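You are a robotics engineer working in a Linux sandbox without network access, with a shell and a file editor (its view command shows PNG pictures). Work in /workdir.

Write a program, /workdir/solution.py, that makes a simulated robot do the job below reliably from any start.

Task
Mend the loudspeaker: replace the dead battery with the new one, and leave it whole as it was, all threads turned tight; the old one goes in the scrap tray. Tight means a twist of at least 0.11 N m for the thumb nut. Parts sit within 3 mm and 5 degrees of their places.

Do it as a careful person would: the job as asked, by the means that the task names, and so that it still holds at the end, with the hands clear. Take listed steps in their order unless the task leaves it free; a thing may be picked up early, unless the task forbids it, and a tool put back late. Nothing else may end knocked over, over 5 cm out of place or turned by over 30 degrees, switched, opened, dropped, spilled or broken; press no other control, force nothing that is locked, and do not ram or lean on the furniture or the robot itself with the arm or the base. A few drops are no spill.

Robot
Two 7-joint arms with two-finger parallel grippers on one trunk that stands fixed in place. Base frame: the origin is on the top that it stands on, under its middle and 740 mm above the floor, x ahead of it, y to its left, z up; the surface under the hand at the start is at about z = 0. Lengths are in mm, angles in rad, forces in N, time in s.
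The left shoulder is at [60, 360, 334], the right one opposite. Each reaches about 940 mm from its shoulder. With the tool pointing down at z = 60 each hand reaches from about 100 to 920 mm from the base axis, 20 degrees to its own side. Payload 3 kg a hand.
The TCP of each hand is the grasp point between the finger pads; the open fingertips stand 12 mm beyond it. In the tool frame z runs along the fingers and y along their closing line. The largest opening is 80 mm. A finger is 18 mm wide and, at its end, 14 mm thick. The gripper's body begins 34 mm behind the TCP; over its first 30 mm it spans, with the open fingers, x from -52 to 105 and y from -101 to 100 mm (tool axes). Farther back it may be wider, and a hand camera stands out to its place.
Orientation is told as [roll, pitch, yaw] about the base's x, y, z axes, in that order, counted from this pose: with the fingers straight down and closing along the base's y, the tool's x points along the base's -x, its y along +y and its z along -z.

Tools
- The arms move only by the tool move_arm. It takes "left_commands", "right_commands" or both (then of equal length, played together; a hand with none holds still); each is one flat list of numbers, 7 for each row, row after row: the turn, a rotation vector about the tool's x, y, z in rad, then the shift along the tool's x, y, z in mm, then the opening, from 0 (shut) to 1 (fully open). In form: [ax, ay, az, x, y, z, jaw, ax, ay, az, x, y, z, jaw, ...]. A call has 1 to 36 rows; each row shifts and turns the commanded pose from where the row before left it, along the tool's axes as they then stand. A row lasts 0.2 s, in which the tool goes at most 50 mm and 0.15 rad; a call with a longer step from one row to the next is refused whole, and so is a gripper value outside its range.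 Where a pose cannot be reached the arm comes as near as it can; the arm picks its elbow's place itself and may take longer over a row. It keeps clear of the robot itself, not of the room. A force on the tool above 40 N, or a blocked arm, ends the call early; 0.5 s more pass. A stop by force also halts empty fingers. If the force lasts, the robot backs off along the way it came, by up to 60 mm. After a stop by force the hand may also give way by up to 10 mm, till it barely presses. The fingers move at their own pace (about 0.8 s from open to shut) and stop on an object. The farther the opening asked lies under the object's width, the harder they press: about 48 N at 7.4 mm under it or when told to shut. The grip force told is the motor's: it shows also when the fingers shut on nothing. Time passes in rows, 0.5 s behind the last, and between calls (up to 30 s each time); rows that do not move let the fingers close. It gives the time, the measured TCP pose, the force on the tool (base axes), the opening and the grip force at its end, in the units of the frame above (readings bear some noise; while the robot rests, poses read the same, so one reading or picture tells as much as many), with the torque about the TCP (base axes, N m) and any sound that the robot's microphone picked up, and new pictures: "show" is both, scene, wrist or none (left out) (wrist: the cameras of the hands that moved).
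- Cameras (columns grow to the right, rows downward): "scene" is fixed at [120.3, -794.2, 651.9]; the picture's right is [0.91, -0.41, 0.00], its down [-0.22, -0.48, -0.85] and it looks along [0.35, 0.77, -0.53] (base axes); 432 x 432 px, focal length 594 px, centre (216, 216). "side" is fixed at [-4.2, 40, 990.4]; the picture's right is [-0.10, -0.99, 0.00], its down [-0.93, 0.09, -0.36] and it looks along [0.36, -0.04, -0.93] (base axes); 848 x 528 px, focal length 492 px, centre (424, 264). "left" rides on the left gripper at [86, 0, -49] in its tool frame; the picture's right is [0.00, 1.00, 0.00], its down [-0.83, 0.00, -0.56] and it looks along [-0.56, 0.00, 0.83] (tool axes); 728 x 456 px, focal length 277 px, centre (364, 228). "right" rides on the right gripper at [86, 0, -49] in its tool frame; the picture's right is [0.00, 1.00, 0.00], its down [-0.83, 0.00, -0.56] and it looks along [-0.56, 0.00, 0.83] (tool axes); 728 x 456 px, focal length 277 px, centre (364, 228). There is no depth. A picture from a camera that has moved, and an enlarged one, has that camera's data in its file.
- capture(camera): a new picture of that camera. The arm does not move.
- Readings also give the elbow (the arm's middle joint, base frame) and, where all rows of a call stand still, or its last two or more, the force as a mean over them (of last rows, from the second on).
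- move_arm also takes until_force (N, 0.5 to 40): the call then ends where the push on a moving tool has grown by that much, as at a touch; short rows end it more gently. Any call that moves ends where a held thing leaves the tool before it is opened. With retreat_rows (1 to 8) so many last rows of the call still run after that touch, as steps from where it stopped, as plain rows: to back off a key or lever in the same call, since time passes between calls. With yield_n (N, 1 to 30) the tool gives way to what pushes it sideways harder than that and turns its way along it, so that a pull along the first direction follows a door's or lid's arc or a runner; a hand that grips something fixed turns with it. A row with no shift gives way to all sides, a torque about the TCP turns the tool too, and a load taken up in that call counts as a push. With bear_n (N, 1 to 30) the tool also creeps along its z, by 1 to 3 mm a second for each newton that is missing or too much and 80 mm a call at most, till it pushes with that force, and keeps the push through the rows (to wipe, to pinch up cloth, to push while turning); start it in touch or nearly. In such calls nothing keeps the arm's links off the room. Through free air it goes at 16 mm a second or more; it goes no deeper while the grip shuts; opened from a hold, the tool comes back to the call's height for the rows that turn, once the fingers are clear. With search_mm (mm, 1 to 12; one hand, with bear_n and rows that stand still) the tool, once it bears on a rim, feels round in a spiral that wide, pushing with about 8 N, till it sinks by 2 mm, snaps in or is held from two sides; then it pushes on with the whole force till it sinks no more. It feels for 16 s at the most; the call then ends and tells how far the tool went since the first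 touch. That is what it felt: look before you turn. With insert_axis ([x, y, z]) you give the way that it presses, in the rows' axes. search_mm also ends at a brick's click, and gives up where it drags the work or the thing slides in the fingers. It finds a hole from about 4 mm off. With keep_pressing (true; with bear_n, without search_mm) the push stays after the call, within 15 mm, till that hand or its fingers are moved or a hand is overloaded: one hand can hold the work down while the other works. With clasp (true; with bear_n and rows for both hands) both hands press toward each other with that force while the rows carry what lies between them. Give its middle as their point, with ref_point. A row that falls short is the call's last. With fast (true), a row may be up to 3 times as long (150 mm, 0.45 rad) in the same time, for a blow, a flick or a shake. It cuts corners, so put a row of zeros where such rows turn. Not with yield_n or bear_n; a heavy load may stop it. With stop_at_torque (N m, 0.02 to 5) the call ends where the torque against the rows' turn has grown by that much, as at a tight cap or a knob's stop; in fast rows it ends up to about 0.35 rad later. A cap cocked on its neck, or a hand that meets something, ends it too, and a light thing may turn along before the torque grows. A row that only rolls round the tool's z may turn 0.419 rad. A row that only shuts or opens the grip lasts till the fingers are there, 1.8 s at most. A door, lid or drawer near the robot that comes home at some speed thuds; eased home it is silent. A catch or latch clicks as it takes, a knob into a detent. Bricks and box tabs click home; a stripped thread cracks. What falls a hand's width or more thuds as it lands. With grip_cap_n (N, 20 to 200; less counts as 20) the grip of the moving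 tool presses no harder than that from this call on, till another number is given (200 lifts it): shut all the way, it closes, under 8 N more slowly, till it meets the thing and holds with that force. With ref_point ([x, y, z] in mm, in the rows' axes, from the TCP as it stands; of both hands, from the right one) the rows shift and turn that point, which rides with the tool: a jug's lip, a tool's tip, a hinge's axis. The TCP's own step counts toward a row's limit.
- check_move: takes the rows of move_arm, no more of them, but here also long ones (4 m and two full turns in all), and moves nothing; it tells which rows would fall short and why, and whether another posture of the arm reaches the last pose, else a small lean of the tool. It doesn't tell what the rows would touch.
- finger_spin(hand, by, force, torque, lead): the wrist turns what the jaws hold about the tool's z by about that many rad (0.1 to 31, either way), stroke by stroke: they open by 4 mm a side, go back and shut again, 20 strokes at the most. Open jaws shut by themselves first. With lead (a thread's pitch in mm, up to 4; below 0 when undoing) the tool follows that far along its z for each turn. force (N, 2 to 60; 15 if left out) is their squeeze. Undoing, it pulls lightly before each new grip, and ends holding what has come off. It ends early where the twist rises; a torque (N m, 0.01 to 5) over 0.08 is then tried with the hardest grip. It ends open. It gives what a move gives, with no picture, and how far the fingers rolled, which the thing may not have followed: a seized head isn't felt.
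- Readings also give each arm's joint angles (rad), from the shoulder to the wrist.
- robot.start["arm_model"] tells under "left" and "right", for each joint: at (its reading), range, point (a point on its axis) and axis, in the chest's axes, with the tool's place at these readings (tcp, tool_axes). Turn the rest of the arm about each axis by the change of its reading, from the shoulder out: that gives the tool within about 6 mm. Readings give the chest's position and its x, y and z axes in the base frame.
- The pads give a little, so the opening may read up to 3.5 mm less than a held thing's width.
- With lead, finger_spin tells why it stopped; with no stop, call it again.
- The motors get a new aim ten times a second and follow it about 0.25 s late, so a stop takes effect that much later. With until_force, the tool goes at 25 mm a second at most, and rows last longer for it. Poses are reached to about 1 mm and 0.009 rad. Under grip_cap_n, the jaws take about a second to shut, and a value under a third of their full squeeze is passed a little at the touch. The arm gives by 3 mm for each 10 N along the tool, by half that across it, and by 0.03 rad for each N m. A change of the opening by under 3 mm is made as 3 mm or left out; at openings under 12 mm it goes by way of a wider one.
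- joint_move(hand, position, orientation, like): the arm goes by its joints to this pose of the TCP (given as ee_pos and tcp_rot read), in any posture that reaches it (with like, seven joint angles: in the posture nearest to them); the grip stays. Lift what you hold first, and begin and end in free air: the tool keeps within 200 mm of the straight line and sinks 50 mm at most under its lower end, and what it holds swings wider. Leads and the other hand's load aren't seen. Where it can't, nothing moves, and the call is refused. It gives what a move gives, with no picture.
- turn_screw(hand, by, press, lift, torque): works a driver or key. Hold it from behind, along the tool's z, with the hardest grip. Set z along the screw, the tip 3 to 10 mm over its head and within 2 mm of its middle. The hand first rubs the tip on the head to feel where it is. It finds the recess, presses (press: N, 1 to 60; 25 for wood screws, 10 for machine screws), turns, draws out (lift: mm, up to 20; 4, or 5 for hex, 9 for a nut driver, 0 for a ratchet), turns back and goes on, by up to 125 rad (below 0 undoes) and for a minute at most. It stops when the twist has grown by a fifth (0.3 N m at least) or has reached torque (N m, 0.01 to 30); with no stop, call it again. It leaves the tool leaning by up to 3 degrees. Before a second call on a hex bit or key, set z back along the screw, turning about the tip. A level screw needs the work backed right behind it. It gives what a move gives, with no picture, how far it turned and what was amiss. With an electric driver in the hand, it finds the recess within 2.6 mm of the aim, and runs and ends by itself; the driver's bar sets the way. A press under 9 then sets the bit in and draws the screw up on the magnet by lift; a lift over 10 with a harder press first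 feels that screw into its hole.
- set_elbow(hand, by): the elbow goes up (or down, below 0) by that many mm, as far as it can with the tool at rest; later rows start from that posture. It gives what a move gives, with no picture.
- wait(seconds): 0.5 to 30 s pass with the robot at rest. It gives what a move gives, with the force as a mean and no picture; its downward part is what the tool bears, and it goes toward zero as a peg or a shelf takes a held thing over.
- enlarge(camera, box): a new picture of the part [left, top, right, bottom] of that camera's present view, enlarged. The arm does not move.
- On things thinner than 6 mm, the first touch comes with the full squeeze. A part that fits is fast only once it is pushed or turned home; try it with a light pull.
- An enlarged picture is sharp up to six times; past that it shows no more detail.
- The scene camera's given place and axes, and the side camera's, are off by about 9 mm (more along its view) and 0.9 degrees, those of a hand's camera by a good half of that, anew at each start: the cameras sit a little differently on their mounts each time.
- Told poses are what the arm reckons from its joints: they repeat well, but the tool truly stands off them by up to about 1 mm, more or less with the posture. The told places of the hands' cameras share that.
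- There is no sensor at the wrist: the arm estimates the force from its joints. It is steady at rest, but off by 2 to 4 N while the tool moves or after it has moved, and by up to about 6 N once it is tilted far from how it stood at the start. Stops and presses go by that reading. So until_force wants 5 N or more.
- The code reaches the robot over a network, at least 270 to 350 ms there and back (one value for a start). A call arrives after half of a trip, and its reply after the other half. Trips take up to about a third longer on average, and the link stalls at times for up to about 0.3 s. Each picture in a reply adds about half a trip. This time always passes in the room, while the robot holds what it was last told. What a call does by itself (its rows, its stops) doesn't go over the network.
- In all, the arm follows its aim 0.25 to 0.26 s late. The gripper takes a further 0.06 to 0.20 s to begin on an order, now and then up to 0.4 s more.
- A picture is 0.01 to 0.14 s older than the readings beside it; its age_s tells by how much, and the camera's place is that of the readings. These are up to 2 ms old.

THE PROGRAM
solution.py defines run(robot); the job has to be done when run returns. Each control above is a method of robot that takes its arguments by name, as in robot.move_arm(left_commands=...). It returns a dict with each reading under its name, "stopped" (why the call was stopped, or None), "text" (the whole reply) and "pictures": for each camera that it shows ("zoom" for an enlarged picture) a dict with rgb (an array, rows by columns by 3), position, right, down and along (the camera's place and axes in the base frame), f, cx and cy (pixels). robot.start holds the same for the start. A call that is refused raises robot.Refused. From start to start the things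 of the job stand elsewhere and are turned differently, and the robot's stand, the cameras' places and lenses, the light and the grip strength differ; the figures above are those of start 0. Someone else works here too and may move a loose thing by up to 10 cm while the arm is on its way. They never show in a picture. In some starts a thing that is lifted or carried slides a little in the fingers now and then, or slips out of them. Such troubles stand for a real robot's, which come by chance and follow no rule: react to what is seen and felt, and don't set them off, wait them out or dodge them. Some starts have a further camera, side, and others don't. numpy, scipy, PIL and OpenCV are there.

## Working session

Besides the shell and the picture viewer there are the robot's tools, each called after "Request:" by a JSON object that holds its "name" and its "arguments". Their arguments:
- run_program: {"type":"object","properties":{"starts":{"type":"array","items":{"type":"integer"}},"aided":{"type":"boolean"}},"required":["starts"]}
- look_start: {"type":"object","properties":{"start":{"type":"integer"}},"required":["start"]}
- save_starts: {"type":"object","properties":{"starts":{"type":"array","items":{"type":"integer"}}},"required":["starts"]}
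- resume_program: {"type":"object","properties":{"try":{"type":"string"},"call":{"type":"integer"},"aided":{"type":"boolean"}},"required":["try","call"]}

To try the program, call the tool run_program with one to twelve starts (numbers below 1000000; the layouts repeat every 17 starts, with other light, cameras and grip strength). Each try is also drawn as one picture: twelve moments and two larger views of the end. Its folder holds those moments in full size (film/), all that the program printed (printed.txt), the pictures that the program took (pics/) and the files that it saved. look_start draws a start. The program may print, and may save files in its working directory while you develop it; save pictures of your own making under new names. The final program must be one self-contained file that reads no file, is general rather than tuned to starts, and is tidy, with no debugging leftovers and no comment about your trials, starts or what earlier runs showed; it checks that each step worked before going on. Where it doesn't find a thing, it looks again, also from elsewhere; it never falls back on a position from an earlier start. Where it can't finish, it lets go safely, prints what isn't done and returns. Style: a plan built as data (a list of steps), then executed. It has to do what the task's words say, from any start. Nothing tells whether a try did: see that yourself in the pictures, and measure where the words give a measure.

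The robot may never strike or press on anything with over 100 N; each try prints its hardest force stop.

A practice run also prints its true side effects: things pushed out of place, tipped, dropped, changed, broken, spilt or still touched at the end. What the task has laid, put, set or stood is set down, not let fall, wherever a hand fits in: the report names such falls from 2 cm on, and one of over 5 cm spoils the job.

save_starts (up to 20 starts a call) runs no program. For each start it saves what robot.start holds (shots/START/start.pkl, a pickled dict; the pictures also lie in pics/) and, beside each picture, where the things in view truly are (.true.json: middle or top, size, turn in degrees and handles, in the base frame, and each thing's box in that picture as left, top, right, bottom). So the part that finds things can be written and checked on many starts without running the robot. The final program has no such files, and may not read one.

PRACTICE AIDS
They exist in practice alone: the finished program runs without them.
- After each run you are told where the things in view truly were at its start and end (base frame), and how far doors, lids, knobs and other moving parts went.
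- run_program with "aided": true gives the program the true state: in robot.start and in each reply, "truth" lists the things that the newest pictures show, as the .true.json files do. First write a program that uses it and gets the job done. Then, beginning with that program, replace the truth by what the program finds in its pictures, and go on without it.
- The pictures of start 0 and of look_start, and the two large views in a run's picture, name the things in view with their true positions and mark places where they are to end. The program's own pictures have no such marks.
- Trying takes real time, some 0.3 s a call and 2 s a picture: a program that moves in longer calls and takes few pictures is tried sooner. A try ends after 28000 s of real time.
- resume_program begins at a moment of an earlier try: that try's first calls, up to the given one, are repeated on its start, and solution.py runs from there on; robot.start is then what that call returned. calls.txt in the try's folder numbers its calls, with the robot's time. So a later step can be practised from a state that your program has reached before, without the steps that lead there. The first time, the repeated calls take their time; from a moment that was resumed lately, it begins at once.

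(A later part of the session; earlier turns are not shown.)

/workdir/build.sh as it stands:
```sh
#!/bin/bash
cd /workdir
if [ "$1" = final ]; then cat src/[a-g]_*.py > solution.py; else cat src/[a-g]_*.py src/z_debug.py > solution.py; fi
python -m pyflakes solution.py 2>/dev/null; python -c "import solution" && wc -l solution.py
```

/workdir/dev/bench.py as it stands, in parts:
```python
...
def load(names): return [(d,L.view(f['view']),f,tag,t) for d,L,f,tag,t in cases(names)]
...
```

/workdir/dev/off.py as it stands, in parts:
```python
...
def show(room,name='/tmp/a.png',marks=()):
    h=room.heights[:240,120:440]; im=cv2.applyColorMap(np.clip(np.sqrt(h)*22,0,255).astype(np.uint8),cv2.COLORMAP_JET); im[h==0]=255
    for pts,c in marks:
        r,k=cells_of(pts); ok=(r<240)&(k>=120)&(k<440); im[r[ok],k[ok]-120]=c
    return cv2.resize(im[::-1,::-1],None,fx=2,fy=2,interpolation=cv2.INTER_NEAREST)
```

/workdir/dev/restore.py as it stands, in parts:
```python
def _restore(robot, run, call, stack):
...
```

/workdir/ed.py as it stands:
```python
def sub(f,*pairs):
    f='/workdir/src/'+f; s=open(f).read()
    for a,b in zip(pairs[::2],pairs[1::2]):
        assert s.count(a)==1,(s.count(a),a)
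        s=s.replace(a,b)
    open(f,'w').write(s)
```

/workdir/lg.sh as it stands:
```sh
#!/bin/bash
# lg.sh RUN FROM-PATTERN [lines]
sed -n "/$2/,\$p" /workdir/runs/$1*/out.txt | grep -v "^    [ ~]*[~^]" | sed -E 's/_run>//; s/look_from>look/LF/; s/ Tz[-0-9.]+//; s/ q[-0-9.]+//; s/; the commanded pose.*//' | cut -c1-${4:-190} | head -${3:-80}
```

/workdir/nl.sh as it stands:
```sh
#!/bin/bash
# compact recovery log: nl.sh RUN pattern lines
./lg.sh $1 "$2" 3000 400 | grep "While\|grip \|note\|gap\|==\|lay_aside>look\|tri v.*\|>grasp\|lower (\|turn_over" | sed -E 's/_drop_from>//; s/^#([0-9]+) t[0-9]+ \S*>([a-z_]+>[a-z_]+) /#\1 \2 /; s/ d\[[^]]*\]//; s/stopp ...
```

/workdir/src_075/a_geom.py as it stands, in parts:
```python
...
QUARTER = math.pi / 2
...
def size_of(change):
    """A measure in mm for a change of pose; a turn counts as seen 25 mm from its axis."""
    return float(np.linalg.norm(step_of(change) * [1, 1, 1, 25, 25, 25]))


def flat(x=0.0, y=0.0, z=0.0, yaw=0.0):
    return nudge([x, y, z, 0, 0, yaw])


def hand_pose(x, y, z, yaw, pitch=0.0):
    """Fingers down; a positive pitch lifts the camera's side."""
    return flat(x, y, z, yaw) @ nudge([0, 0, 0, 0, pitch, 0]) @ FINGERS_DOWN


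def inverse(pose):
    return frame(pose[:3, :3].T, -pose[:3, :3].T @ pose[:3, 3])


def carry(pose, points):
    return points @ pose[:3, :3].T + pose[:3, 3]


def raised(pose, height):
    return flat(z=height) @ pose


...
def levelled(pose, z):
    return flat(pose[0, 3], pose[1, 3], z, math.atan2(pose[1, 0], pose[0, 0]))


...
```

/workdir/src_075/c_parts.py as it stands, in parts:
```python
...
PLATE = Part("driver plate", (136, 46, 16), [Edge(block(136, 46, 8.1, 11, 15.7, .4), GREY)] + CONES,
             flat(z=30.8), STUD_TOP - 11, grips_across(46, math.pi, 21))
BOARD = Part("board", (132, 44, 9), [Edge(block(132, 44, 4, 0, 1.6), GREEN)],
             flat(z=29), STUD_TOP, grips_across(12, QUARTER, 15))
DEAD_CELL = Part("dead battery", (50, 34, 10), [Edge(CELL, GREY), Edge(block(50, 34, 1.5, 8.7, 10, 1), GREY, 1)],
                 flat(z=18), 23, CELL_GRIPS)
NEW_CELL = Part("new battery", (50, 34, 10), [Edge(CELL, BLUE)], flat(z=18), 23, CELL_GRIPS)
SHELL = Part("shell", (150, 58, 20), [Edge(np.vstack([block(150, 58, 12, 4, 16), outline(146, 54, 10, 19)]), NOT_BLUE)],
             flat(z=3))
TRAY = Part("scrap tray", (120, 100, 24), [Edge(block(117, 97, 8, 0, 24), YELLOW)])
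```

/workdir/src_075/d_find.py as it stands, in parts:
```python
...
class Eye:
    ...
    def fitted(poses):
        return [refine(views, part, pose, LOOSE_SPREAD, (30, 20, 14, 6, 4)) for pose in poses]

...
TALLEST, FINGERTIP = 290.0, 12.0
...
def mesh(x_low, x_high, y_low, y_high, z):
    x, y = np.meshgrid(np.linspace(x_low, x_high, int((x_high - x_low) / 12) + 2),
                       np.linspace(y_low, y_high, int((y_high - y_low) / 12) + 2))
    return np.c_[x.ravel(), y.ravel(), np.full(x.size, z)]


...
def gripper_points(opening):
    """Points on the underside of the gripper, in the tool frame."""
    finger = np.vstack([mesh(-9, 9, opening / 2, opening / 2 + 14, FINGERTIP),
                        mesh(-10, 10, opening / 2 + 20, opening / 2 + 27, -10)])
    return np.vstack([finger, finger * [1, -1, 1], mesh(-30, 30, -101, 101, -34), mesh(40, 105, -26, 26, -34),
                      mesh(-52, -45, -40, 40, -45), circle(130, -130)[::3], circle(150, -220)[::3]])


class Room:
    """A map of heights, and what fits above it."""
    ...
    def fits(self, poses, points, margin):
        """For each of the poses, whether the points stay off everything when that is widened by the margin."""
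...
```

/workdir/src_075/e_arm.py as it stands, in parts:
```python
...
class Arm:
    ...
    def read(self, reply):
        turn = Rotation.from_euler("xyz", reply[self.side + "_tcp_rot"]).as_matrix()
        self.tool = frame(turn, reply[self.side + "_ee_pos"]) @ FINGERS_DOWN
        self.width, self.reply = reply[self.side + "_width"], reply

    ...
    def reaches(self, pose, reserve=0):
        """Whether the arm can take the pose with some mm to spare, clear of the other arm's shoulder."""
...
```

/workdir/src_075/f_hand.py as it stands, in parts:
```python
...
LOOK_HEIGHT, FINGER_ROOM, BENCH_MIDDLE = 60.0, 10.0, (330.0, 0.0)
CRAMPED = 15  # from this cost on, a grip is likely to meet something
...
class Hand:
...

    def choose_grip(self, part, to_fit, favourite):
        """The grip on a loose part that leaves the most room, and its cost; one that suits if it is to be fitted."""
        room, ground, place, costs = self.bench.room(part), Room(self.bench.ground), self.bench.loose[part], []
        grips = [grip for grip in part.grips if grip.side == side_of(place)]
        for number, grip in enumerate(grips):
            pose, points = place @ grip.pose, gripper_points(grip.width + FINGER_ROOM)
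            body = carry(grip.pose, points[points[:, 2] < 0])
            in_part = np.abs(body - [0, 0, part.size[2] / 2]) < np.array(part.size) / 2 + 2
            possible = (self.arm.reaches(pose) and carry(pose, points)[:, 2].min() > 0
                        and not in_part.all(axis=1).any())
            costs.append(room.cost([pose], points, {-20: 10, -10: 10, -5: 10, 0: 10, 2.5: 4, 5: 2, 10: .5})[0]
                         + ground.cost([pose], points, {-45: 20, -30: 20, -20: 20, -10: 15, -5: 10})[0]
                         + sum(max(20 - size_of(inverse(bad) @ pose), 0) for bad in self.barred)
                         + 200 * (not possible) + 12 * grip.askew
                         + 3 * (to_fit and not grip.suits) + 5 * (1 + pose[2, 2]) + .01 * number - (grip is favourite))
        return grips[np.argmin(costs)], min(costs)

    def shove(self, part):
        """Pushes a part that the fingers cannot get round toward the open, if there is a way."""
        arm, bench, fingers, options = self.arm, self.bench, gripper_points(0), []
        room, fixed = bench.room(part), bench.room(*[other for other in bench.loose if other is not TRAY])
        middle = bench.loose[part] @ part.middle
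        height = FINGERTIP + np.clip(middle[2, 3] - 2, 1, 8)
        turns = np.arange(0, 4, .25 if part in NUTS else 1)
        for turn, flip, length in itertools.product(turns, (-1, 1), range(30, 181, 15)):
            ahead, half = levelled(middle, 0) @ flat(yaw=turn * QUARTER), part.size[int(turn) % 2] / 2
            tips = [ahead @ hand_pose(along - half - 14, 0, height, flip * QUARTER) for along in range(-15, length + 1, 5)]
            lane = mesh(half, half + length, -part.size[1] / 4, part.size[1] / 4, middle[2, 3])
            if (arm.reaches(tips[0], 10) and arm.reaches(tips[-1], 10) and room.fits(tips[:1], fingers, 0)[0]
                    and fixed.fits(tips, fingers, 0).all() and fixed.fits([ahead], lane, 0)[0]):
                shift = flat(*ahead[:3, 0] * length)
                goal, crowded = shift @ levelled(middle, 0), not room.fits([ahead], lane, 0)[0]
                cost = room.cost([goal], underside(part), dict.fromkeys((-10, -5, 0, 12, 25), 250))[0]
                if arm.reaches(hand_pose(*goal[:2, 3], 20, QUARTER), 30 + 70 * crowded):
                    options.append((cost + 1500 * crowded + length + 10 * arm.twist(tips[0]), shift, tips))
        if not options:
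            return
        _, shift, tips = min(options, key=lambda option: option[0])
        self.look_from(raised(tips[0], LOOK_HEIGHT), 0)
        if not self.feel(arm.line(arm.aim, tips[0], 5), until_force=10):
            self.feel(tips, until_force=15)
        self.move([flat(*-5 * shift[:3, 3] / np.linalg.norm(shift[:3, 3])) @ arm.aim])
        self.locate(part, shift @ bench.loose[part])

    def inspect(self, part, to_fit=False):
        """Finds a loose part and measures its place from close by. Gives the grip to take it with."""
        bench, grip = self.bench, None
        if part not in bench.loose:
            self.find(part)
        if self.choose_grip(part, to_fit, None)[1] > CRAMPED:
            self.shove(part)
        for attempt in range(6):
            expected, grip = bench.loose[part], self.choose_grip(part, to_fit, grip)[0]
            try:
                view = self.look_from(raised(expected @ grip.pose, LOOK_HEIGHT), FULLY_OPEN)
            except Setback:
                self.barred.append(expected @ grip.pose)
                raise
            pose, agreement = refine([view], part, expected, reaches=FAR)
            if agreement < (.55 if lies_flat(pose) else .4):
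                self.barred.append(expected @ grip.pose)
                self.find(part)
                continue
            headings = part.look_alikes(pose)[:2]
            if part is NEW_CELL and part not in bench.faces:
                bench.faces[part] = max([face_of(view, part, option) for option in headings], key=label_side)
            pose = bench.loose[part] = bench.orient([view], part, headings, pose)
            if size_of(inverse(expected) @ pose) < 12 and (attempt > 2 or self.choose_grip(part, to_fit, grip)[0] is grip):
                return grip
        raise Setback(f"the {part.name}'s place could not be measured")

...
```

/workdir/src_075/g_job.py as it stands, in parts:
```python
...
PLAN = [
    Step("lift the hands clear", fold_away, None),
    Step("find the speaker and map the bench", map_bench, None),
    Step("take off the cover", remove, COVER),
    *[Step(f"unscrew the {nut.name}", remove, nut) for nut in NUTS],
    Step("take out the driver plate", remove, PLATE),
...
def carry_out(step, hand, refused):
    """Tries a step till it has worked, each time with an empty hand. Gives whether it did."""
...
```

View /workdir/runs/075_start120/film.png

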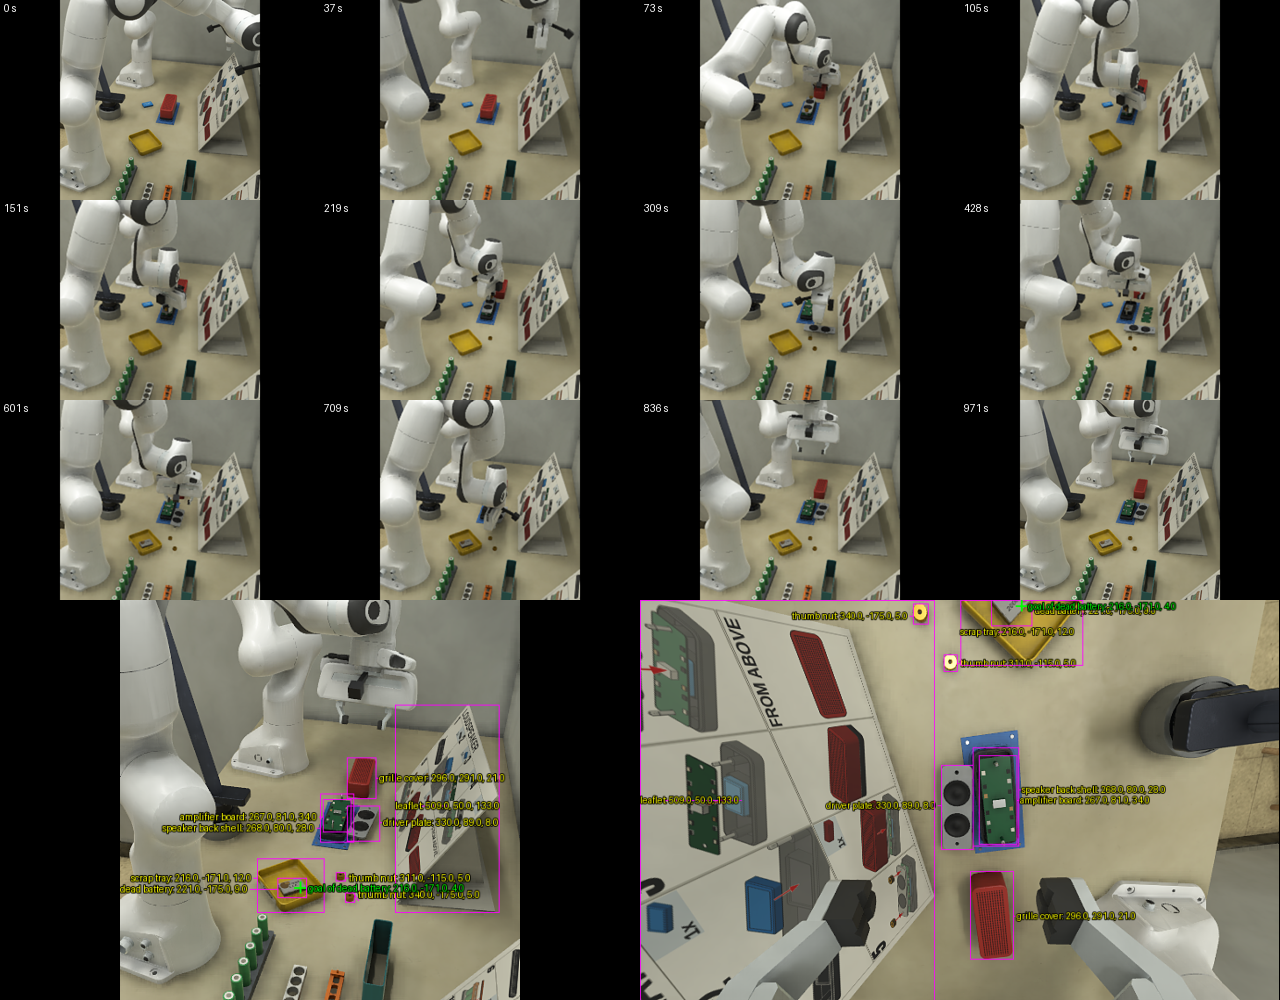

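```bash
cd /workdir && cat dev/t_place.py; cat dev/x13.py dev/restore.py; cat mk.sh; sed -n '/^class Room/,/^def /p' src/d_find.py src/a_geom.py src/b_fit.py | head -60
```

```text
exec(open('dev/off.py').read())
rng=np.random.default_rng(int(sys.argv[1]) if len(sys.argv)>1 else 0)
seen={}
for d in sorted(glob.glob('runs/0[3-9]*/log.pkl'))[::-1]:
    n=int(d.split('start')[1].split('/')[0])%17
    if n in seen: continue
    L=pickle.load(open(d,'rb'))
    if not L['views'] or not L['views'][0]['tag'].startswith('map_bench') or not any(v['truth'] for v in L['views'][:9]): continue
    seen[n]=d
print(sorted(seen))
for n,d in sorted(seen.items()):
    hand=_restore(FakeRobot,d.split('/')[1],16,[SHELL,DEAD_CELL,BOARD,PLATE,*NUTS,COVER]); b=hand.bench; arm=hand.arm
    out=[]
    for part in (COVER,*NUTS,PLATE,BOARD):
        pose=b.place_of(part)
        arm.aim=pose@part.grips[0].pose if part not in NUTS else nut_grip(hand,part,51,-STROKE)
        hand.held,hand.hold,arm.width=part,inverse(arm.aim)@levelled(pose,pose[2,3] if part not in NUTS else 51),part.grips[0].width-.8
        b.forget(part); place=hand.free_places()[0]@hand.resting()
        b.loose[part]=flat(*rng.uniform(-2,2,2))@place@flat(yaw=rng.uniform(-.02,.02))
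    hand.held=None
    for part in (NEW_CELL,BOARD,PLATE,*NUTS,COVER):
        if part not in b.loose: continue
        g,c=hand.choose_grip(part,True,None); p=b.loose.pop(part); b.stack.append(part)
        out.append('%s(%d,%d) %s%.1f'%(part.name[:5],*p[:2,3],'' if g.suits else '!!',c))
    print(n,*out)
exec(open("/workdir/dev/restore.py").read())
def _run(robot):
    robot.start["pictures"].setdefault("right", pickle.load(open("/workdir/shots/0/start.pkl", "rb"))["pictures"]["right"])
    x, y, z = robot.start["right_ee_pos"]; t = robot.start["time_s"]
    if t < 400:
        hand = _restore(robot, "067_start94", 95, [SHELL, DEAD_CELL]); hand.astray = (BOARD, flat(350, 194, 66, -QUARTER)); steps = PLAN[6:10]
    elif y < -100:
        hand = _restore(robot, "067_start92", 125, [SHELL]); hand.bench.loose.pop(NEW_CELL); hand.astray = (NEW_CELL, flat(427, -132, 265)); steps = PLAN[8:10]
    else:
        hand = _restore(robot, "067_start96", 127, [SHELL]); hand.bench.loose.pop(NEW_CELL); hand.astray = (NEW_CELL, flat(327, 118, 70, -1.6)); steps = PLAN[8:10]
    hand.bench.loose.pop(DEAD_CELL, None)
    for s in steps:
        if not carry_out(s, hand, robot.Refused): print("Not done", s.aim); return
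    print("The loudspeaker done")
def _restore(robot, run, call, stack):
    L = pickle.load(open("/workdir/runs/%s/log.pkl" % run, "rb"))
    hand = Hand(robot); _LOG["hand"] = hand; b = hand.bench
    hand.eye.mount, hand.eye.table_colour, b.ground = L["mount"], L["table"], L["ground"].astype(np.float32)
    P = {p.name: p for p in (COVER, *NUTS, PLATE, BOARD, DEAD_CELL, NEW_CELL, SHELL, TRAY)}
    b.stack = stack
    for f in L["fits"]:
        e = L["views"][f["view"]]; p = P[f["part"]]
        if e["call"] > call: break
        if f["tag"].endswith("inspect_speaker") and p in (SHELL, PLATE, COVER): b.speaker = levelled(f["pose"] @ inverse(p.seat), 0)
        if f["tag"].endswith("inspect_speaker") and p in (BOARD, PLATE, COVER) and p not in b.faces:
            b.faces[p] = face_of(View(dict(e["cam"], rgb=cv2.imdecode(e["jpg"], 1)), e["tool"], hand.eye), p, f["pose"])
        if f["tag"].endswith("inspect") and p is NEW_CELL and p not in b.faces:
            v = View(dict(e["cam"], rgb=cv2.imdecode(e["jpg"], 1)), e["tool"], hand.eye)
            b.faces[p] = max([face_of(v, p, o) for o in p.look_alikes(f["pose"])[:2]], key=label_side)
        if f["tag"].endswith(("lay_aside", "inspect")) and p not in stack: b.loose[p] = f["pose"]
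    for e in L["views"]:
        for o in e["truth"] or []:
            if e["call"] <= call and "centre" in o and o["name"] in ("scrap tray", "new battery") and P[o["name"]] not in stack and o["foot_top_z"][0] < 2:
                b.loose[P[o["name"]]] = flat(*o["centre"][:2], 0, math.radians(o["yaw"]))
    return hand
#!/bin/bash
cd /workdir; cat src/[a-g]_*.py src/z_debug.py $1 > solution.py; python -c "import solution"
class Room:
    """A map of heights, and what fits above it."""

    def __init__(self, heights):
        self.heights, self.widened = heights, {}

    def fits(self, poses, points, margin):
        """For each of the poses, whether the points stay off everything when that is widened by the margin."""
        if margin not in self.widened:
            disc = cv2.getStructuringElement(cv2.MORPH_ELLIPSE, (2 * round(abs(margin) / CELL_MM) + 1,) * 2)
            self.widened[margin] = (cv2.dilate if margin > 0 else cv2.erode)(self.heights, disc)
        poses = np.asarray(poses)
        placed = points @ poses[:, :3, :3].transpose(0, 2, 1) + poses[:, None, :3, 3]
        below = self.widened[margin][cells_of(placed)]
        return np.all((below == 0) | (placed[..., 2] > below + 2), axis=1)

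    def cost(self, poses, points, fines):
        """For each of the poses, the sum of the fines for the margins that it does not keep."""
        return sum(fine * ~self.fits(poses, points, margin) for margin, fine in fines.items())


"""Replace the loudspeaker's dead battery with the right arm and its hand camera."""
import contextlib
import itertools
import math
from collections import namedtuple

import cv2
import numpy as np
from scipy import ndimage
from scipy.optimize import least_squares
from scipy.spatial.transform import Rotation

QUARTER = math.pi / 2
FINGERS_DOWN = np.diag([-1.0, 1.0, -1.0, 1.0])


class Setback(Exception):
    """A step did not work this time."""


# ---------------------------------------------------------------- poses (4 x 4, mm)

def frame(rotation, position):
```

```bash
cd /workdir && cat > _e.py <<'EOF'
from ed import sub
sub('f_hand.py',
'''    def choose_grip(self, part, to_fit, favourite):
        """The grip on a loose part that leaves the most room, and its cost; one that suits if it is to be fitted."""
        room, ground, place, costs = self.bench.room(part), Room(self.bench.ground), self.bench.loose[part], []
''',
'''    def choose_grip(self, part, place, to_fit=False, favourite=None):
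        """The grip on a part at that place that leaves the most room, and its cost; one that suits if it is to be fitted."""
        room, ground, costs = self.bench.room(part), Room(self.bench.ground), []
''',
'''            possible = (self.arm.reaches(pose) and carry(pose, points)[:, 2].min() > 0
                        and not in_part.all(axis=1).any())
''',
'''            possible = (self.arm.reaches(pose) and self.arm.reaches(raised(pose, LOOK_HEIGHT), -10)
                        and carry(pose, points)[:, 2].min() > 0 and not in_part.all(axis=1).any())
''',
'''        _, shift, tips = min(options, key=lambda option: option[0])
''',
'''        ways = [way for _, *way in sorted(options, key=lambda option: option[0])[:60]]
        good = (way for way in ways if self.choose_grip(part, way[0] @ bench.loose[part])[1] < CRAMPED / 2)
        shift, tips = next(good, ways[0])
''',
'''        if self.choose_grip(part, to_fit, None)[1] > CRAMPED:
''',
'''        if self.choose_grip(part, bench.loose[part], to_fit)[1] > CRAMPED:
''',
'''            expected, grip = bench.loose[part], self.choose_grip(part, to_fit, grip)[0]
''',
'''            expected = bench.loose[part]
            grip = self.choose_grip(part, expected, to_fit, grip)[0]
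''',
'''            if size_of(inverse(expected) @ pose) < 12 and (attempt > 2 or self.choose_grip(part, to_fit, grip)[0] is grip):
''',
'''            settled = size_of(inverse(expected) @ pose) < 12
            if settled and (attempt > 2 or self.choose_grip(part, pose, to_fit, grip)[0] is grip):
''')
EOF
python _e.py && sed -i 's/hand.choose_grip(part,True,None)/hand.choose_grip(part,b.loose[part],True)/' dev/t_place.py && ./build.sh && cat dev/off.py && time python dev/t_place.py
```

```text
1625 solution.py
exec(open('dev/lib.py').read())
_LOG={}
exec(open('dev/restore.py').read())
class FakeRobot:
    start=pickle.load(open('shots/0/start.pkl','rb'))
def show(room,name='/tmp/a.png',marks=()):
    h=room.heights[:240,120:440]; im=cv2.applyColorMap(np.clip(np.sqrt(h)*22,0,255).astype(np.uint8),cv2.COLORMAP_JET); im[h==0]=255
    for pts,c in marks:
        r,k=cells_of(pts); ok=(r<240)&(k>=120)&(k<440); im[r[ok],k[ok]-120]=c
    return cv2.resize(im[::-1,::-1],None,fx=2,fy=2,interpolation=cv2.INTER_NEAREST)
[0, 1, 2, 3, 4, 5, 6, 7, 8, 9, 10, 11, 12, 13, 14, 15, 16]
0 new b(201,-104) !!3.3 board(431,33) 0.0 drive(341,336) 0.0 right(278,231) 0.0 left (385,215) 0.0 cover(205,34) 0.0
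1 new b(153,117) 0.0 board(356,65) 0.0 drive(340,-55) 0.0 right(339,-190) 0.0 left (308,-114) 0.0 cover(293,291) 0.0
2 new b(222,-42) 0.5 board(430,79) 0.0 drive(399,275) 0.0 right(400,-39) 0.0 left (294,276) 0.0 cover(205,109) 0.0
3 new b(352,-41) 0.0 board(416,123) 0.0 drive(294,333) 0.0 right(203,-23) 0.0 left (368,321) 0.0 cover(206,123) 0.0
4 new b(405,-39) 0.5 board(399,126) 0.0 drive(383,-174) 0.0 right(295,334) 0.0 left (368,321) 0.0 cover(204,123) 0.0
5 new b(151,48) 0.5 board(236,198) 0.0 drive(489,-9) 2.5 right(191,109) 0.0 left (234,65) 0.0 cover(399,-9) 0.0
6 new b(353,155) !!3.3 board(386,276) 0.0 drive(401,-115) 0.5 right(356,-158) 0.0 left (353,-68) 0.0 cover(296,351) 0.0
7 new b(355,6) !!4.3 board(368,186) 0.0 drive(191,-54) 0.0 right(413,-204) 0.0 left (383,-189) 0.5 cover(295,289) 0.0
8 new b(226,200) !!3.2 board(311,-99) 0.0 drive(324,350) 0.0 right(310,229) 0.0 left (326,-161) 0.0 cover(204,34) 0.0
9 new b(414,163) !!10.5 board(401,304) 0.0 drive(324,336) 0.0 right(206,-25) 0.0 left (310,-68) 0.0 cover(204,126) 0.0
10 new b(425,267) !!4.1 board(309,96) 0.0 drive(203,-10) 0.0 right(400,109) 0.0 left (281,33) 0.0 cover(203,169) 0.0
11 new b(398,24) 0.0 board(416,141) 0.5 drive(386,-203) 0.0 right(296,335) 0.0 left (371,319) 0.0 cover(204,124) 0.0
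12 new b(181,147) 0.0 board(295,48) 0.0 drive(400,-116) 0.0 right(205,20) 0.0 left (204,81) 0.0 cover(326,348) 0.0
13 new b(270,-116) 0.0 board(428,124) 0.0 drive(310,335) 0.0 right(401,260) 0.0 left (218,-39) 0.0 cover(205,123) 0.0
14 new b(154,-5) !!3.0 board(278,273) 0.0 drive(491,-158) 0.0 right(445,-191) 0.0 left (386,-85) 0.0 cover(263,-70) 0.0
15 new b(242,40) 0.0 board(416,-130) 0.0 drive(188,155) 0.0 right(340,-70) 0.0 left (339,-129) 0.0 cover(310,349) 0.0
16 new b(398,226) !!6.8 board(491,-23) 0.0 drive(356,334) 2.5 right(339,111) 0.0 left (190,66) 0.0 cover(413,-23) 0.0
real	0m43.915s
user	0m39.445s
sys	0m3.121s
```

```bash
cd /workdir && sed -n 340,345p runs/075_start120/out.txt | cut -c1-200; grep -n "58[0-9]\.\|57[0-9]\." runs/075_start120/calls.txt | head; cat > dev/x14.py <<'EOF'
exec(open("/workdir/dev/restore.py").read())
def _run(robot):
    robot.start["pictures"].setdefault("right", pickle.load(open("/workdir/shots/0/start.pkl", "rb"))["pictures"]["right"])
    hand = _restore(robot, "075_start120", 154, [SHELL, NEW_CELL, BOARD]); hand.bench.loose.pop(PLATE, None); hand.astray = (PLATE, flat(292, 35, 68, -2.0)); steps = PLAN[10:]
    hand.bench.loose.pop(DEAD_CELL, None)
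    for s in steps:
        if not carry_out(s, hand, robot.Refused): print("Not done", s.aim); return
    print("The loudspeaker done")
EOF
./mk.sh dev/x14.py
```

```text
     fit v78 driver plate (341.1 -54.9 0.0 | -178.9 t0.0) -> (340.9 -54.9 0.0 | -178.9 t0.0) a0.67 TRUE [341.0, -55.0] -179.0 0 z0.0
     fit v78 driver plate (340.9 -54.9 0.0 | -178.9 t0.0) -> (340.7 -54.9 0.5 | -178.9 t0.2) a0.82 TRUE [341.0, -55.0] -179.0 0 z0.0
While DROPPING driver plate (291.6 35.2 68.3 | -119.3 t0.1)
#154 t579 _run>fit>insert>lower>_drop_from>look_from>look>look (273.5 69.7 88.8 | 83.2 t0.2) d[-0.3, 0.0, -0.3] F[1.8, 0.0, -1.3] Tz-0.09 w0.0 q0.3
While trying to put back the driver plate: the driver plate slipped out of the fingers.
#155 t583 _run>survey>look_down>_drop_from>look_from>look (286.8 -15.3 359.4 | 90.0 t17.1) d[-0.6, 0.4, -0.6] F[0.2, -1.1, -2.5] Tz0.03 w79.9 q0.3
153:153 571.5 s move_arm
154:154 578.8 s move_arm
155:155 583.0 s move_arm
156:156 586.0 s move_arm
157:157 588.7 s move_arm
```

Request:
{"name": "resume_program", "arguments": {"try": "075_start120", "call": 154, "aided": true}}

```text
start 120: the program ran to its end; ended at 1032 s after 116 calls; force stops 0; side effects: none; picture: runs/076_start120/film.png
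truly, at the start (base frame, mm): new battery middle [153.0, 117.0, 5.0], turned -145.0 degrees; grille cover middle [268.0, 80.0, 40.0], turned -90.0 degrees; scrap tray top [216.0, -171.0, 4.0], turned 133.0 degrees; leaflet middle [509.0, 50.0, 133.0], turned -84.0 degrees; power bank sleeve middle [418.0, -375.0, 41.0], turned -90.0 degrees; speaker back shell middle [268.0, 80.0, 28.0], turned -90.0 degrees
truly, at the end (base frame, mm): new battery middle [268.0, 79.0, 23.0], turned -90.0 degrees; grille cover middle [268.0, 80.0, 40.0], turned -90.0 degrees; dead battery middle [221.0, -175.0, 9.0], turned -142.0 degrees; scrap tray top [216.0, -171.0, 4.0], turned 133.0 degrees; leaflet middle [509.0, 50.0, 133.0], turned -84.0 degrees; speaker back shell middle [268.0, 80.0, 28.0], turned -90.0 degrees; scrap tray middle [216.0, -171.0, 12.0], turned -47.0 degrees
While trying to clip the cover on: the cover slipped out of the fingers.
The loudspeaker done cpu 31
```

```bash
cd /workdir && ./nl.sh 076_start120 "put back the driver" 45 200; grep -n "slipped" -B12 -A6 runs/076_start120/out.txt | grep -v "spot v" | cut -c1-220
```

```text
== put back the driver plate
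     tri v5 driver plate ['(319.8 29.2 15.7 | 88 t12.2) a0.99', '(321.6 81 14.4 | 87.3 t12.3) a0.50', '(318.1 -23 16 | 88.2 t13) a0.46'] TRUE [<319, 29, 9 y-92 t9>]
     tri v8 driver plate ['(319.7 28.8 15.1 | 88.1 t8.6) a0.93'] TRUE [<319, 29, 9 y-92 t9>]
     note driver plate (317.7 28.8 1.9 | -91.9 t8.6)
     grip 22 0 False c7
     grip 22 0 False c7
     grip 22 0 False c6
#9 set_right>grasp (319.2 -30 28.1 | 86.7 t19) F[0.2, 1.3, 0.1] w55.9
#10 grasp>look (319.3 -29.9 28.2 | 86.8 t18.6) F[0.1, 0.8, -0.5] w45.6
#12 touch_down>lower (293 -54.9 26.6 | -179.1 t17) F[0.2, -0.4, 1.4] w45.6 TOUCH
     gap 0.4
#14 lay_aside>look (292.4 -55.1 86.6 | -179.1 t16.9) F[0.8, -1.6, -0.6] w55.4
     grip 0 0 True c0.5
     grip 0 0 True c0.5
     grip 0 0 True c-0.5
#17 fetch>grasp (232.7 -56 20.4 | -179.8 t0.3) F[0.1, -0.7, 1.3] w55.4
#18 grasp>look (232.6 -56.1 20.4 | -179.8 t0.2) F[-0.7, -1, 1.8] w45.4
#20 insert>lower (267.2 79.9 50.7 | 89.9 t0.4) F[-0.3, -0.7, 2.1] w45.4 TOUCH
     gap -0.5
== screw the right nut tight
     grip 0 0 True c0
     grip 0 0 True c0
     grip 0 0 True c-1
#26 fetch>grasp (309.6 -115.2 14.6 | 1.3 t0.2) F[0.5, -0.9, -0.5] w27.4
#27 grasp>look (309.4 -115.4 14.6 | 1.3 t0.2) F[0.5, -0.9, -0.5] w16.8
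#30 insert>lower (267.3 22.1 66 | -121.8 t0.2) F[2, -1.8, 0] w16.8 TOUCH
     gap 0
== screw the left nut tight
     grip 0 0 True c0
     grip 0 0 True c0
     grip 0 0 True c-1
#57 fetch>grasp (339 -175.5 13.9 | 1.4 t0.1) F[1.6, -0.2, 0.3] w27.9
#58 grasp>look (339 -175.5 14 | 1.4 t0.1) F[1.7, -0.1, 0.4] w16.8
#61 insert>lower (266.8 137.3 65.4 | -115.9 t0.2) F[1, -0.8, -0.4] w16.7 TOUCH
     gap 0
== clip the cover on
     grip 0 0 True c0
     grip 0 0 True c0
     grip 0 0 True c-1
#93 fetch>grasp (295.3 290.5 26 | 90.5 t0.2) F[1.9, -0.5, -0.6] w67.7
#94 grasp>look (295.2 290.4 26 | 90.5 t0.2) F[1.8, -0.5, -0.9] w57.5
While trying to clip the cover on: the cover slipped out of the fingers.
     tri v35 cover ['(297.8 289.5 21.3 | 88.7 t1.9) a1.00'] TRUE [<299, 290, 21 y-92 t0>]
     tri v38 cover ['(298.4 289.2 19.9 | 88.6 t0.1) a0.99'] TRUE [<299, 290, 21 y-92 t0>]
     note cover (298.4 289.2 0 | -91.4 t0)
158-#91 t941 _run>clip_on>bring>inspect_speaker>look_from>look (266.9 79.1 111.9 | 90.5 t0.2) d[0.3, 0.3, 0.1] F[1.9, 0.5, 0.2] Tz0.06 w79.6 q0.3
159-     fit v31 driver plate (266.6 78.8 30.8 | -89.5 t0.0) -> (267.9 78.9 30.8 | -89.5 t0.0) a0.86 TRUE [268.0, 79.0] -90.0 0 z31.0
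160-     grip 0 0 True c0.0
161-     grip 0 0 True c0.0
162-#92 t944 _run>clip_on>bring>fetch>inspect>look_from>look (293.8 292.1 86.0 | 90.5 t0.2) d[-0.9, 0.2, 0.0] F[0.7, 0.1, -0.3] Tz-0.17 w79.6 q0.3
163-     fit v32 cover (294.7 291.9 -0.0 | -89.9 t0.0) -> (295.2 290.6 -0.0 | -89.8 t0.0) a1.00 TRUE [296.0, 291.0] -90.0 0 z0.0
164-     grip 0 0 True c-1.0
165-#93 t948 _run>clip_on>bring>fetch>grasp (295.3 290.5 26.0 | 90.5 t0.2) d[0.1, -0.1, 0.0] F[1.9, -0.5, -0.6] Tz-0.11 w67.7 q0.2
166-#94 t951 _run>clip_on>bring>fetch>grasp>look (295.2 290.4 26.0 | 90.5 t0.2) d[0.0, -0.2, 0.0] F[1.8, -0.5, -0.9] Tz-0.15 w57.5 q0.2
167-     fit v33 cover (295.2 290.6 -0.0 | -89.8 t0.0) -> (294.9 290.4 -0.0 | -89.9 t0.0) a0.84 TRUE [296.0, 291.0] -90.0 0 z0.0
168-     fit v33 cover (294.9 290.4 -0.0 | -89.9 t0.0) -> (294.9 290.5 -0.2 | -89.7 t0.1) a0.92 TRUE [296.0, 291.0] -90.0 0 z0.0
169-#95 t954 _run>clip_on>insert>lower>look_from>look (293.8 274.9 122.1 | 90.4 t0.2) d[25.6, 196.1, 5.9] F[1.3, 1.4, -1.5] Tz-0.12 w0.0 q0.3 stopped in row 10: the held thing left the tool; the commanded pose is now the
170:While trying to clip the cover on: the cover slipped out of the fingers.
171-#96 t958 _run>survey>look_down>look_from>look (288.0 -17.2 359.7 | 90.2 t17.3) d[0.1, -0.1, -0.3] F[2.3, 1.4, -1.4] Tz-0.17 w80.1 q0.3
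173-#97 t962 _run>recover>locate>look_down>look_from>look (299.5 217.7 319.7 | 90.1 t17.2) d[-0.5, -0.3, -0.3] F[0.9, -2.0, -1.4] Tz0.00 w80.1 q0.4
174-#98 t964 _run>recover>locate>look_down>look_from>look (273.1 289.6 319.6 | 90.1 t17.2) d[-0.1, -0.5, -0.4] F[3.1, -0.2, -1.3] Tz-0.02 w80.1 q0.4
175-#99 t967 _run>recover>locate>look_down>look_from>look (350.4 127.7 319.9 | 90.1 t17.2) d[0.4, -0.3, -0.1] F[1.2, 1.0, -2.2] Tz-0.13 w80.1 q0.3
176-     tri v35 cover ['(297.8 289.5 21.3 | 88.7 t1.9) a1.00'] TRUE [([299.0, 290.0, 21.0], -92.0, 0, [0.0, 41.0])]
```

```bash
cd /workdir && sed -i 's/"075_start120", 154/"075_start120", 193/; s/flat(292, 35, 68, -2.0)/flat(329, 89, 10, -1.7)/' dev/x14.py && ./mk.sh dev/x14.py
```

```text
(no output)
```

Request:
{"name": "resume_program", "arguments": {"try": "075_start120", "call": 194, "aided": true}}

```text
start 120: the program ran to its end; ended at 1055 s after 73 calls; force stops 1, the hardest at 43 N; side effects: sp board is still touched; picture: runs/077_start120/film.png
truly, at the start (base frame, mm): new battery middle [153.0, 117.0, 5.0], turned -145.0 degrees; grille cover middle [268.0, 80.0, 40.0], turned -90.0 degrees; scrap tray top [216.0, -171.0, 4.0], turned 133.0 degrees; leaflet middle [509.0, 50.0, 133.0], turned -84.0 degrees; power bank sleeve middle [418.0, -375.0, 41.0], turned -90.0 degrees; speaker back shell middle [268.0, 80.0, 28.0], turned -90.0 degrees
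truly, at the end (base frame, mm): new battery middle [267.0, 81.0, 23.0], turned -90.0 degrees; amplifier board middle [269.0, 80.0, 35.0], turned -90.0 degrees; driver plate middle [330.0, 89.0, 8.0], turned -97.0 degrees; thumb nut middle [340.0, -175.0, 5.0], turned 54.0 degrees; thumb nut middle [311.0, -115.0, 5.0], turned -10.0 degrees; grille cover middle [296.0, 291.0, 21.0], turned -90.0 degrees; dead battery middle [221.0, -175.0, 9.0], turned -142.0 degrees; scrap tray top [216.0, -171.0, 4.0], turned 133.0 degrees; speaker back shell middle [268.0, 80.0, 28.0], turned -90.0 degrees; leaflet middle [509.0, 50.0, 133.0], turned -84.0 degrees; scrap tray middle [216.0, -171.0, 12.0], turned -47.0 degrees; round cell middle [208.0, -330.0, 36.0], turned -90.0 degrees; round cell middle [208.0, -364.0, 36.0], turned -90.0 degrees; power bank sleeve middle [418.0, -375.0, 41.0], turned -90.0 degrees; round cell middle [208.0, -398.0, 36.0], turned -90.0 degrees
While trying to put back the driver plate: the fingers met something on their way to the driver plate.
While trying to put back the driver plate: the fingers met something on their way to the driver plate.
While trying to put back the driver plate: the fingers met something on their way to the driver plate.
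While trying to put back the driver plate: the fingers met something on their way to the driver plate.
While trying to put back the driver plate: the fingers met something on their way to the driver plate.
While trying to put back the driver plate: the fingers met something on their way to the driver plate.
While trying to put back the driver plate: the fingers met something on their way to the driver plate.
While trying to put back the driver plate: the fingers met something on their way to the driver plate.
While trying to put back the driver plate: the fingers met something on their way to the driver plate.
While trying to put back the driver plate: the fingers met something on their way to the driver plate.
While trying to put back the driver plate: the fingers met something on their way to the driver plate.
While trying to put back the driver plate: the fingers met something on their way to the driver plate. cpu 30
```

```bash
cd /workdir && ./nl.sh 077_start120 "put back the driver" 30 200; tail -12 runs/077_start120/out.txt | cut -c1-250; cat > dev/t_shove.py <<'EOF'
exec(open('dev/off.py').read())
hand=_restore(FakeRobot,"075_start120",193,[SHELL,NEW_CELL,BOARD]); b=hand.bench; arm=hand.arm
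b.loose.pop(DEAD_CELL,None)
part=PLATE
print({p.name:np.round(v[:3,3]).tolist() for p,v in b.loose.items()})
room, fixed = b.room(part), b.room(*[o for o in b.loose if o is not TRAY])
fingers=gripper_points(0)
middle=b.loose[part]@part.middle
height = FINGERTIP + np.clip(middle[2, 3] - 2, 1, 8)
for turn, flip, length in itertools.product(range(4), (-1, 1), (30,60,90,120,150,180)):
    ahead, half = levelled(middle, 0) @ flat(yaw=turn * QUARTER), part.size[int(turn) % 2] / 2
    tips = [ahead @ hand_pose(along - half - 14, 0, height, flip * QUARTER) for along in range(-15, length + 1, 5)]
    lane = mesh(half, half + length, -part.size[1] / 4, part.size[1] / 4, middle[2, 3])
    print(turn,flip,length,arm.reaches(tips[0], 10),arm.reaches(tips[-1], 10),room.fits(tips[:1], fingers, 0)[0],fixed.fits(tips, fingers, 0).all(),fixed.fits([ahead], lane, 0)[0],room.fits([ahead], lane, 0)[0], '%.1f'%hand.choose_grip(part,flat(*ahead[:3,0]*length)@b.loose[part])[1])
cv2.imwrite('/tmp/a.png',show(b.room()))
EOF
./build.sh; python dev/t_shove.py
```

```text
== put back the driver plate
     tri v5 driver plate ['(329.1 89.5 13.8 | 82.8 t1) a0.98', '(321.2 28.6 15 | 105.8 t171.4) a0.48', '(335.4 140.8 14.4 | 83.1 t1.1) a0.47'] TRUE [<330, 89, 8 y-97 t0>]
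     tri v8 driver plate ['(329 88.7 14 | 82.8 t0.2) a0.86'] TRUE [<330, 89, 8 y-97 t0>]
     note driver plate (329 88.7 0.7 | -97.2 t0.1)
     grip 12 0 False c46.6
     grip 12 0 False c46.6
     grip 12 0 False c45.6
#9 set_right>grasp (321.6 31.8 40.8 | 83.1 t0.6) F[3.1, -1.5, 2.7] w55.4 TOUCH
While trying to put back the driver plate: the fingers met something on their way to the driver plate.
     grip 19 0 False c49.9
     grip 19 0 False c49.9
     grip 19 0 False c48.9
     grip 19 0 False c46.9
     grip 19 0 False c46.9
     grip 19 0 False c45.9
#14 set_right>grasp (328.7 89.1 39.8 | 82.7 t17) F[2.3, 1.6, -2.5] w55.4 TOUCH
While trying to put back the driver plate: the fingers met something on their way to the driver plate.
     grip 20 0 False c49.9
     grip 20 0 False c49.9
     grip 20 0 False c48.9
     grip 20 0 False c46.9
     grip 20 0 False c46.9
     grip 20 0 False c45.9
#20 set_right>grasp (324.6 55.5 42.4 | 82.9 t17.4) F[-0.5, -0.3, 3.5] w55.6 TOUCH
While trying to put back the driver plate: the fingers met something on their way to the driver plate.
     grip 22 0 False c62.1
     grip 22 0 False c62.1
     grip 22 0 False c61.1
     grip 22 0 False c59.1
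     grip 22 0 False c59.1
     grip 32 0 False c77.2
#71 t1048 _run>fit>bring>fetch>inspect>look_from>look (321.6 31.0 86.1 | 82.6 t17.6) d[0.1, -0.2, 0.1] F[0.7, 0.0, -0.6] Tz-0.02 w79.6 q0.2
     fit v57 driver plate (328.8 88.8 0.6 | -97.3 t0.1) -> (328.4 88.8 0.6 | -97.2 t0.1) a0.92 TRUE [330.0, 89.0] -97.0 0 z0.0
     grip 32 0 False c76.2
     grip 32 0 False c74.2
     grip 32 0 False c74.2
#72 t1050 _run>fit>bring>fetch>set_right>inspect>look_from>look (321.6 31.0 86.4 | 82.6 t17.6) d[0.4, -0.3, 0.4] F[-0.3, -0.6, 1.2] Tz-0.02 w79.6 q0.2
     fit v58 driver plate (328.4 88.8 0.6 | -97.2 t0.1) -> (328.4 88.9 0.6 | -97.2 t0.1) a0.92 TRUE [330.0, 89.0] -97.0 0 z0.0
     grip 32 0 False c73.2
#73 t1055 _run>fit>bring>fetch>set_right>grasp (322.0 32.5 42.6 | 82.8 t17.3) d[0.8, 1.1, 16.6] F[2.1, -1.0, 5.0] Tz0.05 w55.4 q0.2 stopped in row 14: TOUCH
While trying to put back the driver plate: the fingers met something on their way to the driver plate.
Not done put back the driver plate
1625 solution.py
{'cover': [295.0, 291.0, -0.0], 'right nut': [310.0, -115.0, 0.0], 'left nut': [340.0, -175.0, 0.0], 'driver plate': [329.0, 89.0, 1.0], 'scrap tray': [216.0, -171.0, 0.0]}
0 -1 30 True True False False True True 27.0
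0 -1 60 True True False False True True 0.6
0 -1 90 True True False False True True 0.1
0 -1 120 True True False False True True 0.1
0 -1 150 True True False False True True 0.0
0 -1 180 True True False False True True 0.0
0 1 30 True True True False True True 27.0
0 1 60 True True True False True True 0.6
0 1 90 True True True False True True 0.1
0 1 120 True True True False True True 0.1
0 1 150 True True True False True True 0.0
0 1 180 True True True False True True 0.0
1 -1 30 False False False False True True 91.9
1 -1 60 False False False False False False 131.5
1 -1 90 False False False False False False 131.5
1 -1 120 False False False False False False 131.5
1 -1 150 False False False False False False 131.5
1 -1 180 False False False False False False 131.5
1 1 30 True True False False True True 91.9
1 1 60 True True False False False False 131.5
1 1 90 True True False False False False 131.5
1 1 120 True True False False False False 131.5
1 1 150 True True False False False False 131.5
1 1 180 True True False False False False 131.5
2 -1 30 True True False False True True 46.9
2 -1 60 True True False False True True 46.9
2 -1 90 True True False False True True 61.9
2 -1 120 True True False False True True 91.6
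2 -1 150 True True False False True True 57.1
2 -1 180 True True False False True True 46.6
2 1 30 True True True False True True 46.9
2 1 60 True True True False True True 46.9
2 1 90 True True True False True True 61.9
2 1 120 True True True False True True 91.6
2 1 150 True True True False True True 57.1
2 1 180 True True True False True True 46.6
3 -1 30 True True False False False False 36.6
3 -1 60 True True False False False False 16.6
3 -1 90 True True False False False False 27.0
3 -1 120 True True False False False False 26.6
3 -1 150 True True False False False False 0.1
3 -1 180 True True False False False False 0.0
3 1 30 False False False False False False 36.6
3 1 60 False False False False False False 16.6
3 1 90 False False False False False False 27.0
3 1 120 False False False False False False 26.6
3 1 150 False False False False False False 0.1
3 1 180 False True False False False False 0.0
```

```bash
cd /workdir && sed -i 's/np.clip(middle\[2, 3\] - 2, 1, 8)/np.clip(middle[2, 3] - 2, 1, 10)/' src/f_hand.py dev/t_shove.py && ./build.sh && python dev/t_shove.py | sed -n 2,13p && ./mk.sh dev/x14.py
```

```text
1625 solution.py
0 -1 30 True True False False True True 27.0
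0 -1 60 True True False False True True 0.6
0 -1 90 True True False False True True 0.1
0 -1 120 True True False False True True 0.1
0 -1 150 True True False False True True 0.0
0 -1 180 True True False False True True 0.0
0 1 30 True True True True True True 27.0
0 1 60 True True True True True True 0.6
0 1 90 True True True True True True 0.1
0 1 120 True True True True True True 0.1
0 1 150 True True True True True True 0.0
0 1 180 True True True True True True 0.0
```

Request:
{"name": "resume_program", "arguments": {"try": "075_start120", "call": 194, "aided": true}}

```text
start 120: the program ran to its end; ended at 1262 s after 123 calls; force stops 0; side effects: none; picture: runs/078_start120/film.png
truly, at the start (base frame, mm): new battery middle [153.0, 117.0, 5.0], turned -145.0 degrees; grille cover middle [268.0, 80.0, 40.0], turned -90.0 degrees; scrap tray top [216.0, -171.0, 4.0], turned 133.0 degrees; leaflet middle [509.0, 50.0, 133.0], turned -84.0 degrees; power bank sleeve middle [418.0, -375.0, 41.0], turned -90.0 degrees; speaker back shell middle [268.0, 80.0, 28.0], turned -90.0 degrees
truly, at the end (base frame, mm): new battery middle [268.0, 80.0, 23.0], turned -89.0 degrees; amplifier board middle [268.0, 80.0, 33.0], turned -89.0 degrees; driver plate middle [268.0, 80.0, 39.0], turned -89.0 degrees; thumb nut middle [268.0, 138.0, 51.0], turned -73.0 degrees; thumb nut middle [268.0, 22.0, 51.0], turned 142.0 degrees; grille cover middle [268.0, 80.0, 40.0], turned -89.0 degrees; dead battery middle [221.0, -175.0, 9.0], turned -142.0 degrees; scrap tray top [216.0, -171.0, 4.0], turned 133.0 degrees; leaflet middle [509.0, 50.0, 133.0], turned -84.0 degrees; speaker back shell middle [268.0, 80.0, 28.0], turned -90.0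 degrees; scrap tray middle [216.0, -171.0, 12.0], turned -47.0 degrees
The loudspeaker done cpu 39
```

```bash
cd /workdir && rm -rf src_078 && cp -r src src_078 && ./build.sh
```

```text
1625 solution.py
```

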